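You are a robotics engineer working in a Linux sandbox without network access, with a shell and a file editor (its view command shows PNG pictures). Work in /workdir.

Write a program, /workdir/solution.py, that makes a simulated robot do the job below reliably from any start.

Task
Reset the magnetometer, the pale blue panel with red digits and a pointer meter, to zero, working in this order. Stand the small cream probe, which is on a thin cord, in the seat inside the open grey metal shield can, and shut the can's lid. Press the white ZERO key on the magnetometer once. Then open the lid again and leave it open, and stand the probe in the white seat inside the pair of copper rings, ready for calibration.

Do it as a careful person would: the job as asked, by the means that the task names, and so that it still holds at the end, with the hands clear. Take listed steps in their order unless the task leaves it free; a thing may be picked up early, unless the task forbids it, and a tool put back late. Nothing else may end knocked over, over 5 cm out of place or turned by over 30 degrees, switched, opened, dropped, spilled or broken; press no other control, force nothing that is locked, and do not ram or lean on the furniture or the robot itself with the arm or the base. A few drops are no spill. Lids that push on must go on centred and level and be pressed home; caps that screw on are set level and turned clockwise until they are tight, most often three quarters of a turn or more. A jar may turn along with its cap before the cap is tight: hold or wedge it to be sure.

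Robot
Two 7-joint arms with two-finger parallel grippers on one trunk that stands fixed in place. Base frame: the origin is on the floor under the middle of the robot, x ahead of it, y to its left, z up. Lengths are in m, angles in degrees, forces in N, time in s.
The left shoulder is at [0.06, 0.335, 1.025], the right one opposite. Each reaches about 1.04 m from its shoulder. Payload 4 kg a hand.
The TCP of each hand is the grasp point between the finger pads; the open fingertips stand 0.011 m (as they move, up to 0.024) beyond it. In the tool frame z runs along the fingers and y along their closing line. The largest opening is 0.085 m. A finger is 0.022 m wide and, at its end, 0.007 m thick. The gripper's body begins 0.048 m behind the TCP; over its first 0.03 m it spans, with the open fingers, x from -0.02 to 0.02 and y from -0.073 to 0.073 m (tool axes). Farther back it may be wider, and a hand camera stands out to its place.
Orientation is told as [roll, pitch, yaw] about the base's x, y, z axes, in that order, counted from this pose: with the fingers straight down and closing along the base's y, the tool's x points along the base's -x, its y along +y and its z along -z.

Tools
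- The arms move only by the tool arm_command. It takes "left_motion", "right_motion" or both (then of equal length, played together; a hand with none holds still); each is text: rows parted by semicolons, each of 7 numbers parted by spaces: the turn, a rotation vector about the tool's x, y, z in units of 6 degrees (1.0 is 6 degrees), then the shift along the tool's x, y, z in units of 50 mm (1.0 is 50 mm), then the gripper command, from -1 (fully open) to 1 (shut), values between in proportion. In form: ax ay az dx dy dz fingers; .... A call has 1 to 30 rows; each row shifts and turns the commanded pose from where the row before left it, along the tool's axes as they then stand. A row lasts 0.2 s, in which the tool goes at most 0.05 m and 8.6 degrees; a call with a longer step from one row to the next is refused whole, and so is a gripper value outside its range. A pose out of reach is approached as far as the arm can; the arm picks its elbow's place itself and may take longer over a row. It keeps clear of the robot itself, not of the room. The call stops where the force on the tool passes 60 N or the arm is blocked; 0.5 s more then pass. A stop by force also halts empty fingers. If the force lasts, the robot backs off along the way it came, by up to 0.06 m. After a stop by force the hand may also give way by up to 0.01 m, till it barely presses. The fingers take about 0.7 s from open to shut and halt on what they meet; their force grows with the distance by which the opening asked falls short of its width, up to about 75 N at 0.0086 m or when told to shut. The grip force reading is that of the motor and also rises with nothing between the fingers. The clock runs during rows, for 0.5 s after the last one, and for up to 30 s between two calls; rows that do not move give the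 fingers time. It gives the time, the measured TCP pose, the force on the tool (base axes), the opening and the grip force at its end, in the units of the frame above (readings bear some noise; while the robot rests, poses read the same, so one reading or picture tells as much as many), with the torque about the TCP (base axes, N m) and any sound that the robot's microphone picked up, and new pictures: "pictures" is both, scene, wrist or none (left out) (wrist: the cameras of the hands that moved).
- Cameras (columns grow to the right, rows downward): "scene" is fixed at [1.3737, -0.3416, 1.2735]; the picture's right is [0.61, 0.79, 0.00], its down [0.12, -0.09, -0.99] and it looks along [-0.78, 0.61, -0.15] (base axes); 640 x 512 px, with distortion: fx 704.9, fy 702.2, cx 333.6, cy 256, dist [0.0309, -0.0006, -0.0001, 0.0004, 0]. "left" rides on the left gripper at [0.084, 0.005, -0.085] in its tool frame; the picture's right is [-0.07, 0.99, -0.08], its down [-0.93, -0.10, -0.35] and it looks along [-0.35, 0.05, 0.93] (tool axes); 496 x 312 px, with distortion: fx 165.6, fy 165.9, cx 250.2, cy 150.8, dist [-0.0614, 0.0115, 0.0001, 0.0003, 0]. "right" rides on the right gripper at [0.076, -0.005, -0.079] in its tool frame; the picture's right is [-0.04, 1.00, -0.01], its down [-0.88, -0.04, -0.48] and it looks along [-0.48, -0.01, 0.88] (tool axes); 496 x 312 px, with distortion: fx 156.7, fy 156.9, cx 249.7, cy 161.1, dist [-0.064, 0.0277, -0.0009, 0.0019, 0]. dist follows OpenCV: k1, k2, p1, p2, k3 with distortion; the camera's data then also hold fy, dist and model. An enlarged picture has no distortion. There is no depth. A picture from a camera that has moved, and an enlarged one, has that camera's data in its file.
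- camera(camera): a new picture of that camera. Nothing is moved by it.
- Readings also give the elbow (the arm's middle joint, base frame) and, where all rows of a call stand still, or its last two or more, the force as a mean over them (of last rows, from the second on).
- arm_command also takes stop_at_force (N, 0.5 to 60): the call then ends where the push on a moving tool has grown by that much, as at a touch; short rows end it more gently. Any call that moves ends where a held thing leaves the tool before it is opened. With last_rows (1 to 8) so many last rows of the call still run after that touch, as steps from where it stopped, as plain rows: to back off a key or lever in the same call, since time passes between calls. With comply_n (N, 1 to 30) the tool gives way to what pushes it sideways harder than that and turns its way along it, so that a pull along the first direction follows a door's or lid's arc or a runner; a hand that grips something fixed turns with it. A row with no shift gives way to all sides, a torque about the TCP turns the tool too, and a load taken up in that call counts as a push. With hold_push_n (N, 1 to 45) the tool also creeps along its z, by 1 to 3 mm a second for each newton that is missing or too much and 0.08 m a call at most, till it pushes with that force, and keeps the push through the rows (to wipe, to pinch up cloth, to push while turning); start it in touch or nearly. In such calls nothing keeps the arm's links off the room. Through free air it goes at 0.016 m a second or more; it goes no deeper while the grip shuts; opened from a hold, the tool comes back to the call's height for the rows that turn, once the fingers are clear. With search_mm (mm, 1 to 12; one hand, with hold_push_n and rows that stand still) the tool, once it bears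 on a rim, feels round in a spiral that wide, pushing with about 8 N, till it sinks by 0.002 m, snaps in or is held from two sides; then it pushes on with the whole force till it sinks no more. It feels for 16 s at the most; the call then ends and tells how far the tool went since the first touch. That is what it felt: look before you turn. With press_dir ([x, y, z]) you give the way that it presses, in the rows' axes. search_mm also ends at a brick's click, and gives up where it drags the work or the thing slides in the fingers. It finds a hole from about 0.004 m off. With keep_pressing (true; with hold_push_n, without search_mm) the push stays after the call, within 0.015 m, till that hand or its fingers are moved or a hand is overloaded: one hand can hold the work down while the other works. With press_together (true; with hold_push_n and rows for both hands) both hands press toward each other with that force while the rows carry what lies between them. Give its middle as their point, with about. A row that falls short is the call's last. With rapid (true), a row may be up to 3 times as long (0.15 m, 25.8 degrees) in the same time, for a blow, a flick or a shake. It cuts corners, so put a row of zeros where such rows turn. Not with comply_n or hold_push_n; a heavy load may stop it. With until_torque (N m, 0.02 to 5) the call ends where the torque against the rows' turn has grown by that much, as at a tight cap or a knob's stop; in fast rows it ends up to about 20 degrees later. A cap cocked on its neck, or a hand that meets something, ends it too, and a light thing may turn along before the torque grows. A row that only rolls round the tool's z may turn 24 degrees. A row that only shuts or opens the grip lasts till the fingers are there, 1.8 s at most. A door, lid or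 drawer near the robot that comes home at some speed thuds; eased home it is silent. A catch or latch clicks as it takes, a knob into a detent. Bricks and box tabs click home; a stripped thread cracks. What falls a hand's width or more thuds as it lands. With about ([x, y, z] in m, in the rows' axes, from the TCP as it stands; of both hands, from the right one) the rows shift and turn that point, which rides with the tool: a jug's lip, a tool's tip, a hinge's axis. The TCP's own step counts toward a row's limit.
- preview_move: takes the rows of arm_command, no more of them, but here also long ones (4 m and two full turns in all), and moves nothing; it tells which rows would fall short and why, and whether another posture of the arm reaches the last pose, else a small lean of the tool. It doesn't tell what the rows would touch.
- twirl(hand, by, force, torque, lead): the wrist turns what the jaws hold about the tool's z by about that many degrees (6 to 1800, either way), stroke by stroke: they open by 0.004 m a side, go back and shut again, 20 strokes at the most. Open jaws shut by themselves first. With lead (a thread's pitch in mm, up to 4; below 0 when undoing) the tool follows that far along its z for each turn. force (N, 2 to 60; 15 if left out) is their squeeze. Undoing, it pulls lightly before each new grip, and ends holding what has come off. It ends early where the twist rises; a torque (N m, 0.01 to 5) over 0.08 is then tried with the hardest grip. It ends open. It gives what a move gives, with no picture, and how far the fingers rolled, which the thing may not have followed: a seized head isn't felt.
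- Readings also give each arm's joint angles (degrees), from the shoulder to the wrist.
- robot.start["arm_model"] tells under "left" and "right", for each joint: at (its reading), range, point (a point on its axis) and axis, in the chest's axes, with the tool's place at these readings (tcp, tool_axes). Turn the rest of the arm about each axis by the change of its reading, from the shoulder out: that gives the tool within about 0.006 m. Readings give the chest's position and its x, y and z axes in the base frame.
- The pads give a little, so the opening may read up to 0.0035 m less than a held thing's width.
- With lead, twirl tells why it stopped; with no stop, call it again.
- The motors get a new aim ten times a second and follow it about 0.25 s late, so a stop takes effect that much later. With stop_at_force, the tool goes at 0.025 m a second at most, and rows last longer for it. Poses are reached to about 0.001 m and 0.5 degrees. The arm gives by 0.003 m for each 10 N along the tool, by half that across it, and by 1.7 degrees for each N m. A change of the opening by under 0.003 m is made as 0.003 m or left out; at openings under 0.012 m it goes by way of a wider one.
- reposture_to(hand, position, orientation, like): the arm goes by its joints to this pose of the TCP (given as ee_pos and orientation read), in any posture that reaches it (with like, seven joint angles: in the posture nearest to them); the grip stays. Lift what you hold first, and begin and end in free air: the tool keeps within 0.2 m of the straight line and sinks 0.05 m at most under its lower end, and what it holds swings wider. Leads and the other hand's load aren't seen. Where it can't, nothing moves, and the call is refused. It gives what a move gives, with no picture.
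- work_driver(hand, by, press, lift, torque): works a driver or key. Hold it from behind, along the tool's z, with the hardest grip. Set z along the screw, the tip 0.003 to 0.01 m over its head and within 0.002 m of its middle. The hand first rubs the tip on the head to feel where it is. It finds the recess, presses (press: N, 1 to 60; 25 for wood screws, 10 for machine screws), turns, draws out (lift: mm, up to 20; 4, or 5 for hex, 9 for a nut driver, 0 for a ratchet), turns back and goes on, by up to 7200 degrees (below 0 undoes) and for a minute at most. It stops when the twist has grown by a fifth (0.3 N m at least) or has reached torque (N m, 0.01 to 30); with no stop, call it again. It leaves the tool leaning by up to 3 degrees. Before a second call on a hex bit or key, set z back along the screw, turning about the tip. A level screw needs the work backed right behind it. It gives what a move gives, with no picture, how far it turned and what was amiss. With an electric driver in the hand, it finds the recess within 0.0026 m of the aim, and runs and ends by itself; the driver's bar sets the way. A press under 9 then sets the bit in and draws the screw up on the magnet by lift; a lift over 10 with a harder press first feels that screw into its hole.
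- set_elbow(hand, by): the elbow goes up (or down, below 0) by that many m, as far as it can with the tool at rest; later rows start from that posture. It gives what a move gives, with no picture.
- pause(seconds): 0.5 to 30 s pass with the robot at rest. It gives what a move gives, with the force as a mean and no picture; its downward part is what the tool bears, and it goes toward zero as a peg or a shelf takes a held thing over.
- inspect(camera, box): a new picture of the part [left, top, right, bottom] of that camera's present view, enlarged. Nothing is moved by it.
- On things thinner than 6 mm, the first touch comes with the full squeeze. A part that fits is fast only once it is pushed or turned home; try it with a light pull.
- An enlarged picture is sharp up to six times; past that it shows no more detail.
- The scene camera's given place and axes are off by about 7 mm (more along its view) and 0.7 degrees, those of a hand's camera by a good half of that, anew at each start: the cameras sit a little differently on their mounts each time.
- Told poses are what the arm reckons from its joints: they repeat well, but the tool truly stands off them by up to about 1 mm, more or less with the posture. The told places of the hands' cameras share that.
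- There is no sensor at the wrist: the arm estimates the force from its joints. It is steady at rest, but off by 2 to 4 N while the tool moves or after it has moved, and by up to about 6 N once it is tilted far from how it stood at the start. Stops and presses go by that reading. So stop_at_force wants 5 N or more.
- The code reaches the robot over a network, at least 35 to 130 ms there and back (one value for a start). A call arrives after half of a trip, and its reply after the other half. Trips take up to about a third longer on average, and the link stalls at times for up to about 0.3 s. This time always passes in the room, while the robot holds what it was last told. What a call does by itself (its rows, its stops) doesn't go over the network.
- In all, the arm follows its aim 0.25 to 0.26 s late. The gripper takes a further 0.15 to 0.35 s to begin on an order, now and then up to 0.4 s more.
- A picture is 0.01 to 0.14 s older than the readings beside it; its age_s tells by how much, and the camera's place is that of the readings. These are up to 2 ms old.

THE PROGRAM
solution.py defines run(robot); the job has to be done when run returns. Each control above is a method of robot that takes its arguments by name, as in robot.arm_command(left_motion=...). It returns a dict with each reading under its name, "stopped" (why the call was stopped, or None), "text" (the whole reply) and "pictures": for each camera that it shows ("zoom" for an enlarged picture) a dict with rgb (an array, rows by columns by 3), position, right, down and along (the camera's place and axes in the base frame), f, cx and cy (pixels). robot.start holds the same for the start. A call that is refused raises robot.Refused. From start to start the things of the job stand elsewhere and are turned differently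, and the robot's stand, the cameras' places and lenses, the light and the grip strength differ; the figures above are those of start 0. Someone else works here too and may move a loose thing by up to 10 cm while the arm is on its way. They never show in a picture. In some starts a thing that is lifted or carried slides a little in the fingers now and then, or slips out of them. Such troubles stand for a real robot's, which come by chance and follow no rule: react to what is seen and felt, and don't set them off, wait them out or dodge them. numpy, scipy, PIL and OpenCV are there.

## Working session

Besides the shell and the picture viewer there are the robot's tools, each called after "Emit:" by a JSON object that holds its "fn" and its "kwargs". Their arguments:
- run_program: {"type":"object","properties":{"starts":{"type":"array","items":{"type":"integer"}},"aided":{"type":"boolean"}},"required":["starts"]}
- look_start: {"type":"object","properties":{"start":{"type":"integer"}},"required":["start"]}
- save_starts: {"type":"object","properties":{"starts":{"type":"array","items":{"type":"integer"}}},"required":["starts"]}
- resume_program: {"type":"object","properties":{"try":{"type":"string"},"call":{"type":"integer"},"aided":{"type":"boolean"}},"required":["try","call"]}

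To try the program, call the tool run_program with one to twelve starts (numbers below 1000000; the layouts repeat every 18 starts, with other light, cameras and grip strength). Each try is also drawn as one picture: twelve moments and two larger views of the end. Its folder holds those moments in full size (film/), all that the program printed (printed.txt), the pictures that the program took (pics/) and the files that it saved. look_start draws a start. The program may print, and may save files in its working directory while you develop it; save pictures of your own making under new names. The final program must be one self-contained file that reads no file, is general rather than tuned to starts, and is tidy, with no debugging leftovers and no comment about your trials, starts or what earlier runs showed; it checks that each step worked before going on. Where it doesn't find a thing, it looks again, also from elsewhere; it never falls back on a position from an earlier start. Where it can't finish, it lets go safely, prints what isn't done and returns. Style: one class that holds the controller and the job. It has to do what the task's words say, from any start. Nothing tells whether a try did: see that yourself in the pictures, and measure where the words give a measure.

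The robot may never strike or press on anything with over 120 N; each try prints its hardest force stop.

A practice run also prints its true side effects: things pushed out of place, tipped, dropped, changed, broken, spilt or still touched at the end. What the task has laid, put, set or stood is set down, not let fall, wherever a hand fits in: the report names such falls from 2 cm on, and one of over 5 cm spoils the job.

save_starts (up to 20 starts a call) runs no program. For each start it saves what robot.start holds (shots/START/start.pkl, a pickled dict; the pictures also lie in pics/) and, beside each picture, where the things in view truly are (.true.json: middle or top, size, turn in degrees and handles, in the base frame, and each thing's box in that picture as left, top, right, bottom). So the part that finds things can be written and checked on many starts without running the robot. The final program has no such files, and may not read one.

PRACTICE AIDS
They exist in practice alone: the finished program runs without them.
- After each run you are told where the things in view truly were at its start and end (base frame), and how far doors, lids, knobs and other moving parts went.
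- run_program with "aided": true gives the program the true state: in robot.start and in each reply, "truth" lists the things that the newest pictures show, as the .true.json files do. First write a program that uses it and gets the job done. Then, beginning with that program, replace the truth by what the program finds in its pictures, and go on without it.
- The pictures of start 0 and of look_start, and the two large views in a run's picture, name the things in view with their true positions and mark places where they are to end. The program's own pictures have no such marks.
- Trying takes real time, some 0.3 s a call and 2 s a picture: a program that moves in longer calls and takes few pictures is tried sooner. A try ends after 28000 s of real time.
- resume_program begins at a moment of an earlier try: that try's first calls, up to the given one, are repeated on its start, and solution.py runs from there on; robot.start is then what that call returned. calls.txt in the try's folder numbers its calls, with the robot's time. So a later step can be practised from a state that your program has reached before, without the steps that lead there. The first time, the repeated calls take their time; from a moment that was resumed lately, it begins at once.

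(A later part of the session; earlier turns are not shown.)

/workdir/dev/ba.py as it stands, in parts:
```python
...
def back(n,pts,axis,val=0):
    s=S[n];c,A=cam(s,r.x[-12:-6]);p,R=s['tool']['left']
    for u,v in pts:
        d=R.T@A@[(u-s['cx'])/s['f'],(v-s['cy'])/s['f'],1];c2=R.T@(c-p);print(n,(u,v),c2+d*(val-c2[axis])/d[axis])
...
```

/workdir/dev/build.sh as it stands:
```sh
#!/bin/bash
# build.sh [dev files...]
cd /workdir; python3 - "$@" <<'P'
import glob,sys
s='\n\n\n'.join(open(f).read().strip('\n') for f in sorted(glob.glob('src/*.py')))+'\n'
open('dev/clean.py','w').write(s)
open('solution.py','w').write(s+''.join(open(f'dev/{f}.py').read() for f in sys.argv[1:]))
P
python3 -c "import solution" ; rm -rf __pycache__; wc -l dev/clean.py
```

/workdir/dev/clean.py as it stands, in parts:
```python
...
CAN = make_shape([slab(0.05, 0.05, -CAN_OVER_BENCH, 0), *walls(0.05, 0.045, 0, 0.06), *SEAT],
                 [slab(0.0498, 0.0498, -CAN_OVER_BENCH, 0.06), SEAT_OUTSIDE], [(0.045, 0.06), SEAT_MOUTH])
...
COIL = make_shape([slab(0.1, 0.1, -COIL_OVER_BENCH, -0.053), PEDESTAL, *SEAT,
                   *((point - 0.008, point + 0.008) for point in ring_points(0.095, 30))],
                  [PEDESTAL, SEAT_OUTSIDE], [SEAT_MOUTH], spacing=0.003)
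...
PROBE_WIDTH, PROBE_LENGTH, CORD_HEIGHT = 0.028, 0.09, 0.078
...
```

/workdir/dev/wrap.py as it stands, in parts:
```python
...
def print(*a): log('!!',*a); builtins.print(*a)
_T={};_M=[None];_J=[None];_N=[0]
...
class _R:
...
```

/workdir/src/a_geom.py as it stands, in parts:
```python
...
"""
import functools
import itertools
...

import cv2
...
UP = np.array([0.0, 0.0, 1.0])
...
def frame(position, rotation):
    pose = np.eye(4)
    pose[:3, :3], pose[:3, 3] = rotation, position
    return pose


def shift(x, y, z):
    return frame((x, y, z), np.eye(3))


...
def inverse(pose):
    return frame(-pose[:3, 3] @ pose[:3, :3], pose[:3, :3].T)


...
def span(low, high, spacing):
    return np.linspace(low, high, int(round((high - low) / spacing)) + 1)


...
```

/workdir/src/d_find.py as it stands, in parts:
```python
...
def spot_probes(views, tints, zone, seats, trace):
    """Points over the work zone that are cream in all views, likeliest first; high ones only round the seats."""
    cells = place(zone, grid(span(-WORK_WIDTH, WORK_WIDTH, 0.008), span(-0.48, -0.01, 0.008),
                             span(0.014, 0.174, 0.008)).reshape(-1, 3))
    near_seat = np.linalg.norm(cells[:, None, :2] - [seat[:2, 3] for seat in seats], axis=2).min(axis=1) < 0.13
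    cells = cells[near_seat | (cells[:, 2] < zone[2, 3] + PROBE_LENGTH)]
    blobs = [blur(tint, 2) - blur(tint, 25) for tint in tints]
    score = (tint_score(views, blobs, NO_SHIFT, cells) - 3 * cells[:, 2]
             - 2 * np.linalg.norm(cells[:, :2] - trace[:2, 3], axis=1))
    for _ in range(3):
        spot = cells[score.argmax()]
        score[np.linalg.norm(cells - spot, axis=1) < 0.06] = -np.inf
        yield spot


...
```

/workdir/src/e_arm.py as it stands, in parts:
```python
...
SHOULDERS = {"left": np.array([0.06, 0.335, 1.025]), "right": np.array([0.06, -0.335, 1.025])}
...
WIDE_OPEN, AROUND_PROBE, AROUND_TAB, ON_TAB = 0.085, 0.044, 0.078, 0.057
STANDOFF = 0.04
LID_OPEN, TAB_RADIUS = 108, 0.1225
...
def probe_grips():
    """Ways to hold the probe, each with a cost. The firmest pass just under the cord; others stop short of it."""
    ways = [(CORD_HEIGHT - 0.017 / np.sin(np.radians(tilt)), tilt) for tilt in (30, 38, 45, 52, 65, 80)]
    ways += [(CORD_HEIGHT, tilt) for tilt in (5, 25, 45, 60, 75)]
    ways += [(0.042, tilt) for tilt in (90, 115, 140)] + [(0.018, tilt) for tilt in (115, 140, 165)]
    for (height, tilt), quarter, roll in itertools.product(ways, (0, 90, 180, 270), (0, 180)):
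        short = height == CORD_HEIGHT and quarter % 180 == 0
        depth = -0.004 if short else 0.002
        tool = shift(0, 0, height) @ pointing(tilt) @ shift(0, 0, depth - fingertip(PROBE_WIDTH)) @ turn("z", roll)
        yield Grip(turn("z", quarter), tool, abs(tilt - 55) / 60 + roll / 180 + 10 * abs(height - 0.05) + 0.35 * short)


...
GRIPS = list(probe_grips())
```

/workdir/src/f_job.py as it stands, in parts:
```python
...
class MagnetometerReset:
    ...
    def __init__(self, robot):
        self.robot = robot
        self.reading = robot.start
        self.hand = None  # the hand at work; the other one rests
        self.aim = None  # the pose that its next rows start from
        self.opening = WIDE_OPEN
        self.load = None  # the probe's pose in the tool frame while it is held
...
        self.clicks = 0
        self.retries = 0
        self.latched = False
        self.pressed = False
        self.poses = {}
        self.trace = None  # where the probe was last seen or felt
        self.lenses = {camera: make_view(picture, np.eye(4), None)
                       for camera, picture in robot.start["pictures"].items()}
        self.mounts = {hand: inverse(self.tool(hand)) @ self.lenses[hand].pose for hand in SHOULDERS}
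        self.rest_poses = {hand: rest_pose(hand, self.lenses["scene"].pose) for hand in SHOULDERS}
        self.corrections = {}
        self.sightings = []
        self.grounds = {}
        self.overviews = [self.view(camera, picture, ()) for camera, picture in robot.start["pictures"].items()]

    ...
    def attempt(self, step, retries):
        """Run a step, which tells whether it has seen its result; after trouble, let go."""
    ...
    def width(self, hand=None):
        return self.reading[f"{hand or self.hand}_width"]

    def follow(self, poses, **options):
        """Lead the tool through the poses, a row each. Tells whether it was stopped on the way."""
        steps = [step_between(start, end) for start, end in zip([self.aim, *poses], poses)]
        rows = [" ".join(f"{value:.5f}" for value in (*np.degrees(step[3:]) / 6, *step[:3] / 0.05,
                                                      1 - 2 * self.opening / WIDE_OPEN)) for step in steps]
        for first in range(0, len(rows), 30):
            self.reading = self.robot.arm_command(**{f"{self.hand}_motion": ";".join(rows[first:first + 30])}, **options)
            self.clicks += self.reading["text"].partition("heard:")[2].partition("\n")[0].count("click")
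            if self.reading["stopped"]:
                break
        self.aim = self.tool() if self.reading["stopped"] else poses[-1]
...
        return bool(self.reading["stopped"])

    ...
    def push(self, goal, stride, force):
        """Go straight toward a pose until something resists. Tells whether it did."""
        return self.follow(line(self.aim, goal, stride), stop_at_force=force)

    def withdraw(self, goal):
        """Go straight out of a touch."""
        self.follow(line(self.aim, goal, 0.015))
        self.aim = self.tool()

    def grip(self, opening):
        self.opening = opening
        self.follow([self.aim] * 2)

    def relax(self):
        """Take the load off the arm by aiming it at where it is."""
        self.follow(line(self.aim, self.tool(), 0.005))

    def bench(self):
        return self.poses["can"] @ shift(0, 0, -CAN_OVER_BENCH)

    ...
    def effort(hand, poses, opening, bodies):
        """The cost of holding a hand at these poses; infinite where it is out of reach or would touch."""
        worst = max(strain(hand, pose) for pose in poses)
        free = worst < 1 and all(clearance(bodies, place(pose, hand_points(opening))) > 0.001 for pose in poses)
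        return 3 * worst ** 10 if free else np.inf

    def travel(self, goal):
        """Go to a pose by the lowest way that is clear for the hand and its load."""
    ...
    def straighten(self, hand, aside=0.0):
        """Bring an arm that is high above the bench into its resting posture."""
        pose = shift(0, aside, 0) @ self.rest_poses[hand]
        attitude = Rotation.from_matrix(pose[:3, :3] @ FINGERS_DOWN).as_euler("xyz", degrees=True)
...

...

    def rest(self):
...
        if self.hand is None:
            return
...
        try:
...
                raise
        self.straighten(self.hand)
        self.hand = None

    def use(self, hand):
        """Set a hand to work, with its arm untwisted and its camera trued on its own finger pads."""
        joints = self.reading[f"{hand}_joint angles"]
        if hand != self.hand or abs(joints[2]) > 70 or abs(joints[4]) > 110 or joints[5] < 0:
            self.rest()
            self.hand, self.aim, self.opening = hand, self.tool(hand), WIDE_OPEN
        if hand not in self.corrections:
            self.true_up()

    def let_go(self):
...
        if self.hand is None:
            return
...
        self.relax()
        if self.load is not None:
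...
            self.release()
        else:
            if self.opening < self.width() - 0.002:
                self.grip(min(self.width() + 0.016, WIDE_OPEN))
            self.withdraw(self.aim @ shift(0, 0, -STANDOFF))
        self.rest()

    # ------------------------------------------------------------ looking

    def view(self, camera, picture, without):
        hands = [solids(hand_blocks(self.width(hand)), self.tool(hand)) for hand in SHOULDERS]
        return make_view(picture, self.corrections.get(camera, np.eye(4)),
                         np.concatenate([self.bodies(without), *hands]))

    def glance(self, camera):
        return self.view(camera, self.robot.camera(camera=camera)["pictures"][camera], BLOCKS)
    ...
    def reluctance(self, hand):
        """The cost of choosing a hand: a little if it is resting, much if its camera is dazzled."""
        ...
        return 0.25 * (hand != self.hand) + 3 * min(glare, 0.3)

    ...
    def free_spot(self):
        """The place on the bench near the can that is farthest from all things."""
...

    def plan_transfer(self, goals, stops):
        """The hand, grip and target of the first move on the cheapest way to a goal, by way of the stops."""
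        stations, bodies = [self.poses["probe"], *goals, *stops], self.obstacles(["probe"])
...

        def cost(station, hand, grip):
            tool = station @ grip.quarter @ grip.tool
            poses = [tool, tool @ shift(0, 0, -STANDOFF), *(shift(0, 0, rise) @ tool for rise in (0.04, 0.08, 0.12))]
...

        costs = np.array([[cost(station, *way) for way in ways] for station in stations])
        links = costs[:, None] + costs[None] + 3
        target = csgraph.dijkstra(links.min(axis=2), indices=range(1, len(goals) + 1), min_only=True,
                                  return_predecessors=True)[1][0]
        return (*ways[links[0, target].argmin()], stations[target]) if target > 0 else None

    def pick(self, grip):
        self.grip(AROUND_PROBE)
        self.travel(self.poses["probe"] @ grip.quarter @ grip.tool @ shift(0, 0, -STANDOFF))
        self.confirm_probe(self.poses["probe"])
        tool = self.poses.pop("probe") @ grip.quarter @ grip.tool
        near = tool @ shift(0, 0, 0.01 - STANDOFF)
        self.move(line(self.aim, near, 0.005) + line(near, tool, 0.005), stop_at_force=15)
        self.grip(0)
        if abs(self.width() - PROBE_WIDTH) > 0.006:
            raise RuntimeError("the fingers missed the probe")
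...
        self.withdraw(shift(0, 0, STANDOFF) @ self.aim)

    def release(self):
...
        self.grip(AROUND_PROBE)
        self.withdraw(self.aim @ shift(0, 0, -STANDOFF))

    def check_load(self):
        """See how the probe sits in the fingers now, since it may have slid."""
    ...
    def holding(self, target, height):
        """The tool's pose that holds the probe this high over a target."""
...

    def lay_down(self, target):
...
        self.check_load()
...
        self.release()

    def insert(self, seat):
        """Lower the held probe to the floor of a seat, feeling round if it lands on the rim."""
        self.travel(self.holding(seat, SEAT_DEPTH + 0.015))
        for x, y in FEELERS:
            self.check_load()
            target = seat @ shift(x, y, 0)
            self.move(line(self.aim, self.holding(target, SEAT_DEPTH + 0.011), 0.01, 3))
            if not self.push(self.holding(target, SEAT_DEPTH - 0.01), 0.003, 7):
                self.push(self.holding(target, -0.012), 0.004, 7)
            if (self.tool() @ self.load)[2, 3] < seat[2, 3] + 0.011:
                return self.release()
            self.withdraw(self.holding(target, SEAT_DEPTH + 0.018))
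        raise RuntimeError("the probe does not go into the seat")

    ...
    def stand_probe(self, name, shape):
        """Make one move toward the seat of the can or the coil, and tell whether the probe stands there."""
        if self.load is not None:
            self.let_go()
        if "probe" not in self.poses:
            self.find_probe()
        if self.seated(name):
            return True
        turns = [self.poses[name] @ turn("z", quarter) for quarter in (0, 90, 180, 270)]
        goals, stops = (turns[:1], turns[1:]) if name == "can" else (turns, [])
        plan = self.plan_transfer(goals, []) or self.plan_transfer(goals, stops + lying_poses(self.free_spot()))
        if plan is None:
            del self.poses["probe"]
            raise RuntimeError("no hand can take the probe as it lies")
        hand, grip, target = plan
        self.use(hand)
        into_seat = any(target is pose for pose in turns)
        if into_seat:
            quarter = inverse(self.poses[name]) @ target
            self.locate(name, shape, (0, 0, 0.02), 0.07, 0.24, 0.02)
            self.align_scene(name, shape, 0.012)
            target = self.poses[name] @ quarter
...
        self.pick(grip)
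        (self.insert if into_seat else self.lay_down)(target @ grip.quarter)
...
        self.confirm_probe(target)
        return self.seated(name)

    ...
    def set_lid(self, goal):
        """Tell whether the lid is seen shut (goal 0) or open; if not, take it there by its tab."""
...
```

```bash
cd /workdir && python3 - <<'E'
import sys;sys.path.insert(0,'dev');from ed import *
sub('a','''import functools
import itertools
from collections import namedtuple
''','''import functools
import itertools
from collections import Counter, namedtuple
from contextlib import suppress
''')
sub('d','span(-0.42, -0.01, 0.008)','span(-0.48, -0.01, 0.008)')
sub('e','abs(tilt - 55) / 60 + roll / 180 + 0.6 * short)','abs(tilt - 55) / 60 + roll / 180 + 10 * abs(height - 0.05) + 0.35 * short)')
sub('f','''        self.clicks = 0
''','''        self.secure = False  # whether the fingers still have it
        self.tried = Counter()
        self.clicks = 0
''')
cut('f','        if self.load is not None and ("left the tool"','        return bool(self.reading','''        if self.secure and ("left the tool" in (self.reading["stopped"] or "") or self.width() < 0.02):
            self.secure = False
            raise RuntimeError("the probe slipped")
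''')
cut('f','    def rest(self):','    def use(self','''    def rest(self):
        """Put the working hand away; an arm that cannot turn it on the way is untwisted once it is high enough."""
        if self.hand is None:
            return
        home = self.rest_poses[self.hand]
        try:
            self.travel(home)
        except RuntimeError:
            with suppress(RuntimeError):
                self.travel(frame(home[:3, 3], self.aim[:3, :3]))
            if self.aim[2, 3] < self.bench()[2, 3] + 0.22:
                raise
        self.straighten(self.hand)
        self.hand = None

''')
cut('f','    def let_go(self):','    # ------------------------------------------------------------ looking','''    def let_go(self):
        """Lower whatever may be in or hang from the fingers, where it was taken or on a free spot, and draw back."""
        if self.hand is None:
            return
        self.secure = False
        self.relax()
        if self.load is not None:
            taken, self.trace = self.trace, self.aim
            if np.linalg.norm((self.aim - taken)[:2, 3]) > 0.06:
                with suppress(RuntimeError):
                    self.withdraw(shift(0, 0, 0.02) @ self.aim)
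                    self.travel(frame(self.free_spot()[:3, 3] + 0.15 * UP, self.aim[:3, :3]))
            self.push(shift(0, 0, self.bench()[2, 3] + 0.035 - self.aim[2, 3]) @ self.aim, 0.004, 7)
            self.release()
        else:
            if self.opening < self.width() - 0.002:
                self.grip(min(self.width() + 0.016, WIDE_OPEN))
            self.withdraw(self.aim @ shift(0, 0, -STANDOFF))
        self.rest()

''')
sub('f','''            return self.effort(hand, poses, AROUND_PROBE, bodies) + grip.cost + self.reluctance(hand)
''','''            return (self.effort(hand, poses, AROUND_PROBE, bodies) + grip.cost + reluctance[hand]
                    + 0.3 * self.tried[hand, id(grip)] ** 2)
''')
sub('f','''        ways = list(itertools.product(SHOULDERS, GRIPS))
''','''        ways, reluctance = list(itertools.product(SHOULDERS, GRIPS)), {hand: self.reluctance(hand) for hand in SHOULDERS}
''')
sub('f','''        self.load = inverse(grip.tool)
''','''        self.load, self.secure = inverse(grip.tool), True
''')
sub('f','''        self.load = None
        self.grip(AROUND_PROBE)
''','''        self.load, self.secure = None, False
        self.grip(AROUND_PROBE)
''')
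cut('f','    def lay_down(','    def insert','''    def lay_down(self, target):
        self.travel(self.holding(target, PROBE_LENGTH))
        self.check_load()
        self.push(self.holding(target, -0.008), 0.004, 7)
        self.release()

''')
sub('f','''        self.pick(grip)
        (self.insert if into_seat else self.lay_down)(target @ grip.quarter)
''','''        self.tried[hand, id(grip)] += 1
        self.pick(grip)
        (self.insert if into_seat else self.lay_down)(target @ grip.quarter)
        self.tried[hand, id(grip)] -= 1
''')
E
cat > dev/endure.py <<'E'


class Endure(Dev):
    """Practice only: carries the probe back and forth."""
    def run(s):
        steps=[(s.survey,4),(s.find_magnetometer,3),(lambda:s.set_lid(LID_OPEN),4)]+3*[(lambda:s.stand_probe('can',CAN),6),(lambda:s.stand_probe('coil',COIL),6)]
        for step,n in steps:
            if not any(s.attempt(step,r) for r in range(n)): print('gave up');break
        s.attempt(s.rest,0)
def run(robot):
    _T.clear();_N[0]=0
    _J[0]=Endure(_R(robot));_J[0].run()
E
dev/build.sh wrap endure
```

```text
1273 dev/clean.py
```

Emit:
{"fn": "run_program", "kwargs": {"starts": [48,40,27,71,36,52], "aided": true}}

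```text
start 48: the program ran to its end; ended at 503 s after 326 calls; force stops 0; side effects: none; picture: runs/025_start48/film.png
truly, at the start (base frame, m): fluxgate probe middle [0.71, 0.463, 0.906], turned -39.0 degrees; shield can seat top [0.497, 0.534, 0.903], turned -39.0 degrees; shield can lid middle [0.553, 0.614, 1.011], turned to 102.7 degrees (shut 0.0, open 115.0); magnetometer zero key middle [0.6, 0.73, 0.973], slid to -0.0 (shut 0.0, open 0.002); calibration coil seat top [0.277, 0.676, 0.928], turned -39.0 degrees; radiation counter volts dial middle [0.548, 0.762, 1.194], turned to -75.0 degrees (shut -75.0, open 75.0); radiation counter count key middle [0.646, 0.692, 1.184], slid to -0.0 (shut 0.0, open 0.002); radiation counter power switch middle [0.467, 0.836, 1.185], turned to -7.0 degrees (shut -7.0, open 7.0)
truly, at the end (base frame, m): fluxgate probe middle [0.278, 0.676, 0.973], turned 46.0 degrees; shield can lid middle [0.553, 0.614, 1.011], turned to 102.7 degrees (shut 0.0, open 115.0); magnetometer zero key middle [0.6, 0.73, 0.973], slid to -0.0 (shut 0.0, open 0.002); calibration coil seat top [0.277, 0.676, 0.928], turned -39.0 degrees; probe cord middle [0.495, 0.633, 0.952]; radiation counter count key middle [0.646, 0.692, 1.184], slid to -0.0 (shut 0.0, open 0.002); radiation counter volts dial middle [0.548, 0.762, 1.194], turned to -75.0 degrees (shut -75.0, open 75.0)
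truly, parts that move: shield can lid turns from 0 (shut) to 115 (open) degrees: 102.7 at the start, 102.7 to 102.7 on the way, 102.7 at the end; magnetometer zero key slides from 0 (shut) to 2 (open) mm: -0 at the start, -0 to -0 on the way, -0 at the end; radiation counter volts dial turns from -75 (shut) to 75 (open) degrees: -75 at the start, -75 to -75 on the way, -75 at the end; radiation counter count key slides from 0 (shut) to 2 (open) mm: -0 at the start, -0 to -0 on the way, -0 at the end; radiation counter power switch turns from -7 (shut) to 7 (open) degrees: -7 at the start, -7 to -7 on the way, -7 at the end; magnetometer scale key slides from 0 (shut) to 2 (open) mm: -0 at the start, -0 to -0 on the way, -0 at the end; magnetometer coil dial turns from -75 (shut) to 75 (open) degrees: -75 at the start, -75 to -75 on the way, -75 at the end; magnetometer power switch turns from -7 (shut) to 7 (open) degrees: 7 at the start, 7 to 7 on the way, 7 at the end
Trouble: no hand can take the probe as it lies
Trouble: the probe does not go into the seat

start 40: the program ran to its end; ended at 634 s after 406 calls; force stops 0; side effects: none; picture: runs/025_start40/film.png
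truly, at the start (base frame, m): fluxgate probe middle [0.699, 0.402, 0.911], turned -42.0 degrees; shield can seat top [0.489, 0.483, 0.908], turned -42.0 degrees; shield can lid middle [0.552, 0.564, 1.011], turned to 108.9 degrees (shut 0.0, open 115.0); magnetometer zero key middle [0.602, 0.674, 0.978], slid to -0.0 (shut 0.0, open 0.002); calibration coil seat top [0.276, 0.635, 0.933], turned -42.0 degrees; radiation counter volts dial middle [0.552, 0.709, 1.2], turned to -75.0 degrees (shut -75.0, open 75.0); radiation counter count key middle [0.646, 0.634, 1.19], slid to -0.0 (shut 0.0, open 0.002); radiation counter power switch middle [0.474, 0.787, 1.19], turned to -7.0 degrees (shut -7.0, open 7.0); magnetometer coil dial middle [0.529, 0.729, 0.988], turned to -75.0 degrees (shut -75.0, open 75.0)
truly, at the end (base frame, m): fluxgate probe middle [0.277, 0.635, 0.978], turned 47.0 degrees; shield can lid middle [0.552, 0.564, 1.01], turned to 109.2 degrees (shut 0.0, open 115.0); magnetometer zero key middle [0.602, 0.674, 0.978], slid to -0.0 (shut 0.0, open 0.002); calibration coil seat top [0.276, 0.635, 0.933], turned -42.0 degrees; radiation counter count key middle [0.646, 0.634, 1.19], slid to -0.0 (shut 0.0, open 0.002); radiation counter volts dial middle [0.552, 0.709, 1.2], turned to -75.0 degrees (shut -75.0, open 75.0); probe cord middle [0.484, 0.601, 0.913]; magnetometer scale key middle [0.646, 0.634, 0.978], slid to -0.0 (shut 0.0, open 0.002)
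truly, parts that move: shield can lid turns from 0 (shut) to 115 (open) degrees: 108.9 at the start, 108.9 to 109.2 on the way, 109.2 at the end; magnetometer zero key slides from 0 (shut) to 2 (open) mm: -0 at the start, -0 to -0 on the way, -0 at the end; radiation counter volts dial turns from -75 (shut) to 75 (open) degrees: -75 at the start, -75 to -75 on the way, -75 at the end; radiation counter count key slides from 0 (shut) to 2 (open) mm: -0 at the start, -0 to -0 on the way, -0 at the end; radiation counter power switch turns from -7 (shut) to 7 (open) degrees: -7 at the start, -7 to -7 on the way, -7 at the end; magnetometer coil dial turns from -75 (shut) to 75 (open) degrees: -75 at the start, -75 to -75 on the way, -75 at the end; magnetometer scale key slides from 0 (shut) to 2 (open) mm: -0 at the start, -0 to -0 on the way, -0 at the end; magnetometer power switch turns from -7 (shut) to 7 (open) degrees: 7 at the start, 7 to 7 on the way, 7 at the end
Trouble: the probe is not where it was expected
Trouble: the probe does not go into the seat
Trouble: the probe is not where it was expected

start 27: the program ran to its end; ended at 384 s after 159 calls; force stops 0; side effects: none; picture: runs/025_start27/film.png
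truly, at the start (base frame, m): fluxgate probe middle [0.833, -0.23, 0.912], turned -87.0 degrees; shield can lid middle [0.849, -0.012, 1.006], turned to 115.0 degrees (shut 0.0, open 115.0); magnetometer zero key middle [0.959, 0.031, 0.979], slid to -0.0 (shut 0.0, open 0.002); calibration coil seat top [0.702, 0.235, 0.934], turned -87.0 degrees
truly, at the end (base frame, m): fluxgate probe middle [0.74, -0.013, 0.965], turned -98.0 degrees; shield can lid middle [0.849, -0.012, 1.006], turned to 115.0 degrees (shut 0.0, open 115.0); magnetometer zero key middle [0.959, 0.031, 0.979], slid to -0.0 (shut 0.0, open 0.002); calibration coil seat top [0.702, 0.235, 0.934], turned -87.0 degrees
truly, parts that move: shield can lid turns from 0 (shut) to 115 (open) degrees: 115 at the start, 115 to 115 on the way, 115 at the end; magnetometer zero key slides from 0 (shut) to 2 (open) mm: -0 at the start, -0 to -0 on the way, -0 at the end; lead castle lid turns from 0 (shut) to 105 (open) degrees: -0 at the start, -0 to -0 on the way, -0 at the end; radiation counter count key slides from 0 (shut) to 2 (open) mm: -0 at the start, -0 to -0 on the way, -0 at the end; radiation counter volts dial turns from -75 (shut) to 75 (open) degrees: -75 at the start, -75 to -75 on the way, -75 at the end; magnetometer scale key slides from 0 (shut) to 2 (open) mm: -0 at the start, -0 to -0 on the way, -0 at the end; magnetometer coil dial turns from -75 (shut) to 75 (open) degrees: -75 at the start, -75 to -75 on the way, -75 at the end; radiation counter power switch turns from -7 (shut) to 7 (open) degrees: -7 at the start, -7 to -7 on the way, -7 at the end
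Trouble: the probe is not where it was expected
Trouble: no hand can take the probe as it lies
Trouble: no hand can take the probe as it lies
Trouble: no hand can take the probe as it lies
Trouble: no hand can take the probe as it lies
gave up

start 71: the program ran to its end; ended at 474 s after 277 calls; force stops 0; side effects: none; picture: runs/025_start71/film.png
truly, at the start (base frame, m): fluxgate probe middle [0.44, -0.699, 0.909], turned -132.0 degrees; shield can seat top [0.522, -0.489, 0.906], turned -132.0 degrees; shield can lid middle [0.599, -0.549, 1.013], turned to 103.2 degrees (shut 0.0, open 115.0); magnetometer zero key middle [0.713, -0.602, 0.976], slid to -0.0 (shut 0.0, open 0.002); calibration coil seat top [0.674, -0.276, 0.931], turned -132.0 degrees
truly, at the end (base frame, m): fluxgate probe middle [0.673, -0.278, 0.976], turned -135.0 degrees; shield can seat top [0.522, -0.489, 0.906], turned -132.0 degrees; shield can lid middle [0.599, -0.549, 1.013], turned to 103.2 degrees (shut 0.0, open 115.0); magnetometer zero key middle [0.713, -0.602, 0.976], slid to -0.0 (shut 0.0, open 0.002); calibration coil seat top [0.674, -0.276, 0.931], turned -132.0 degrees; probe cord middle [0.556, -0.475, 0.993]; radiation counter volts dial middle [0.747, -0.552, 1.197], turned to -75.0 degrees (shut -75.0, open 75.0); radiation counter count key middle [0.673, -0.646, 1.187], slid to -0.0 (shut 0.0, open 0.002); magnetometer coil dial middle [0.768, -0.529, 0.986], turned to -75.0 degrees (shut -75.0, open 75.0); magnetometer scale key middle [0.673, -0.646, 0.976], slid to -0.0 (shut 0.0, open 0.002)
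truly, parts that move: shield can lid turns from 0 (shut) to 115 (open) degrees: 103.2 at the start, 103.2 to 103.2 on the way, 103.2 at the end; magnetometer zero key slides from 0 (shut) to 2 (open) mm: -0 at the start, -0 to -0 on the way, -0 at the end; radiation counter volts dial turns from -75 (shut) to 75 (open) degrees: -75 at the start, -75 to -75 on the way, -75 at the end; radiation counter count key slides from 0 (shut) to 2 (open) mm: -0 at the start, -0 to -0 on the way, -0 at the end; magnetometer coil dial turns from -75 (shut) to 75 (open) degrees: -75 at the start, -75 to -75 on the way, -75 at the end; magnetometer scale key slides from 0 (shut) to 2 (open) mm: -0 at the start, -0 to -0 on the way, -0 at the end; magnetometer power switch turns from -7 (shut) to 7 (open) degrees: 7 at the start, 7 to 7 on the way, 7 at the end; lead castle lid turns from 0 (shut) to 105 (open) degrees: -0 at the start, -0 to -0 on the way, -0 at the end
Trouble: the probe slipped
Trouble: the probe slipped
Trouble: the probe is not seen

start 36: the program ran to its end; ended at 403 s after 250 calls; force stops 0; side effects: none; picture: runs/025_start36/film.png
truly, at the start (base frame, m): fluxgate probe middle [0.723, 0.449, 0.902], turned -40.0 degrees; shield can seat top [0.511, 0.522, 0.899], turned -40.0 degrees; shield can lid middle [0.571, 0.606, 0.999], turned to 111.7 degrees (shut 0.0, open 115.0); magnetometer zero key middle [0.615, 0.718, 0.969], slid to -0.0 (shut 0.0, open 0.002); calibration coil seat top [0.292, 0.665, 0.924], turned -40.0 degrees; radiation counter volts dial middle [0.564, 0.75, 1.19], turned to -75.0 degrees (shut -75.0, open 75.0); radiation counter count key middle [0.661, 0.679, 1.18], slid to -0.0 (shut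 0.0, open 0.002); radiation counter power switch middle [0.483, 0.825, 1.18], turned to -7.0 degrees (shut -7.0, open 7.0); magnetometer coil dial middle [0.541, 0.769, 0.979], turned to -75.0 degrees (shut -75.0, open 75.0)
truly, at the end (base frame, m): fluxgate probe middle [0.292, 0.664, 0.969], turned 50.0 degrees; shield can seat top [0.511, 0.522, 0.899], turned -40.0 degrees; shield can lid middle [0.571, 0.606, 0.999], turned to 111.7 degrees (shut 0.0, open 115.0); magnetometer zero key middle [0.615, 0.718, 0.969], slid to -0.0 (shut 0.0, open 0.002); calibration coil seat top [0.292, 0.665, 0.924], turned -40.0 degrees; radiation counter count key middle [0.661, 0.679, 1.18], slid to -0.0 (shut 0.0, open 0.002); probe cord middle [0.515, 0.639, 0.924]; radiation counter volts dial middle [0.564, 0.75, 1.19], turned to -75.0 degrees (shut -75.0, open 75.0)
truly, parts that move: shield can lid turns from 0 (shut) to 115 (open) degrees: 111.7 at the start, 111.7 to 111.7 on the way, 111.7 at the end; magnetometer zero key slides from 0 (shut) to 2 (open) mm: -0 at the start, -0 to -0 on the way, -0 at the end; radiation counter volts dial turns from -75 (shut) to 75 (open) degrees: -75 at the start, -75 to -75 on the way, -75 at the end; radiation counter count key slides from 0 (shut) to 2 (open) mm: -0 at the start, -0 to -0 on the way, -0 at the end; radiation counter power switch turns from -7 (shut) to 7 (open) degrees: -7 at the start, -7 to -7 on the way, -7 at the end; magnetometer coil dial turns from -75 (shut) to 75 (open) degrees: -75 at the start, -75 to -75 on the way, -75 at the end; magnetometer scale key slides from 0 (shut) to 2 (open) mm: -0 at the start, -0 to -0 on the way, -0 at the end; magnetometer power switch turns from -7 (shut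) to 7 (open) degrees: 7 at the start, 7 to 7 on the way, 7 at the end
Trouble: the probe slipped
Trouble: the probe slipped

start 52: the program ran to its end; ended at 842 s after 562 calls; force stops 0; side effects: none; picture: runs/025_start52/film.png
truly, at the start (base frame, m): fluxgate probe middle [0.682, 0.46, 0.897], turned -38.0 degrees; shield can seat top [0.467, 0.527, 0.894], turned -38.0 degrees; shield can lid middle [0.527, 0.614, 0.991], turned to 115.0 degrees (shut 0.0, open 115.0); magnetometer zero key middle [0.566, 0.725, 0.964], slid to -0.0 (shut 0.0, open 0.002); calibration coil seat top [0.244, 0.664, 0.919], turned -38.0 degrees
truly, at the end (base frame, m): fluxgate probe middle [0.246, 0.662, 0.964], turned 52.0 degrees; shield can seat top [0.467, 0.527, 0.894], turned -38.0 degrees; shield can lid middle [0.527, 0.614, 0.991], turned to 115.0 degrees (shut 0.0, open 115.0); magnetometer zero key middle [0.566, 0.725, 0.964], slid to -0.0 (shut 0.0, open 0.002); calibration coil seat top [0.244, 0.664, 0.919], turned -38.0 degrees; radiation counter count key middle [0.613, 0.688, 1.175], slid to -0.0 (shut 0.0, open 0.002); probe cord middle [0.461, 0.649, 0.906]; radiation counter volts dial middle [0.514, 0.756, 1.185], turned to -75.0 degrees (shut -75.0, open 75.0)
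truly, parts that move: shield can lid turns from 0 (shut) to 115 (open) degrees: 115 at the start, 115 to 115 on the way, 115 at the end; magnetometer zero key slides from 0 (shut) to 2 (open) mm: -0 at the start, -0 to -0 on the way, -0 at the end; radiation counter count key slides from 0 (shut) to 2 (open) mm: -0 at the start, -0 to -0 on the way, -0 at the end; radiation counter volts dial turns from -75 (shut) to 75 (open) degrees: -75 at the start, -75 to -75 on the way, -75 at the end; magnetometer scale key slides from 0 (shut) to 2 (open) mm: -0 at the start, -0 to -0 on the way, -0 at the end; magnetometer coil dial turns from -75 (shut) to 75 (open) degrees: -75 at the start, -75 to -75 on the way, -75 at the end; radiation counter power switch turns from -7 (shut) to 7 (open) degrees: -7 at the start, -7 to -7 on the way, -7 at the end; magnetometer power switch turns from -7 (shut) to 7 (open) degrees: 7 at the start, 7 to 7 on the way, 7 at the end
Trouble: the probe does not go into the seat
Trouble: the probe does not go into the seat
Trouble: the probe does not go into the seat
Trouble: the arm fell short of a pose
```

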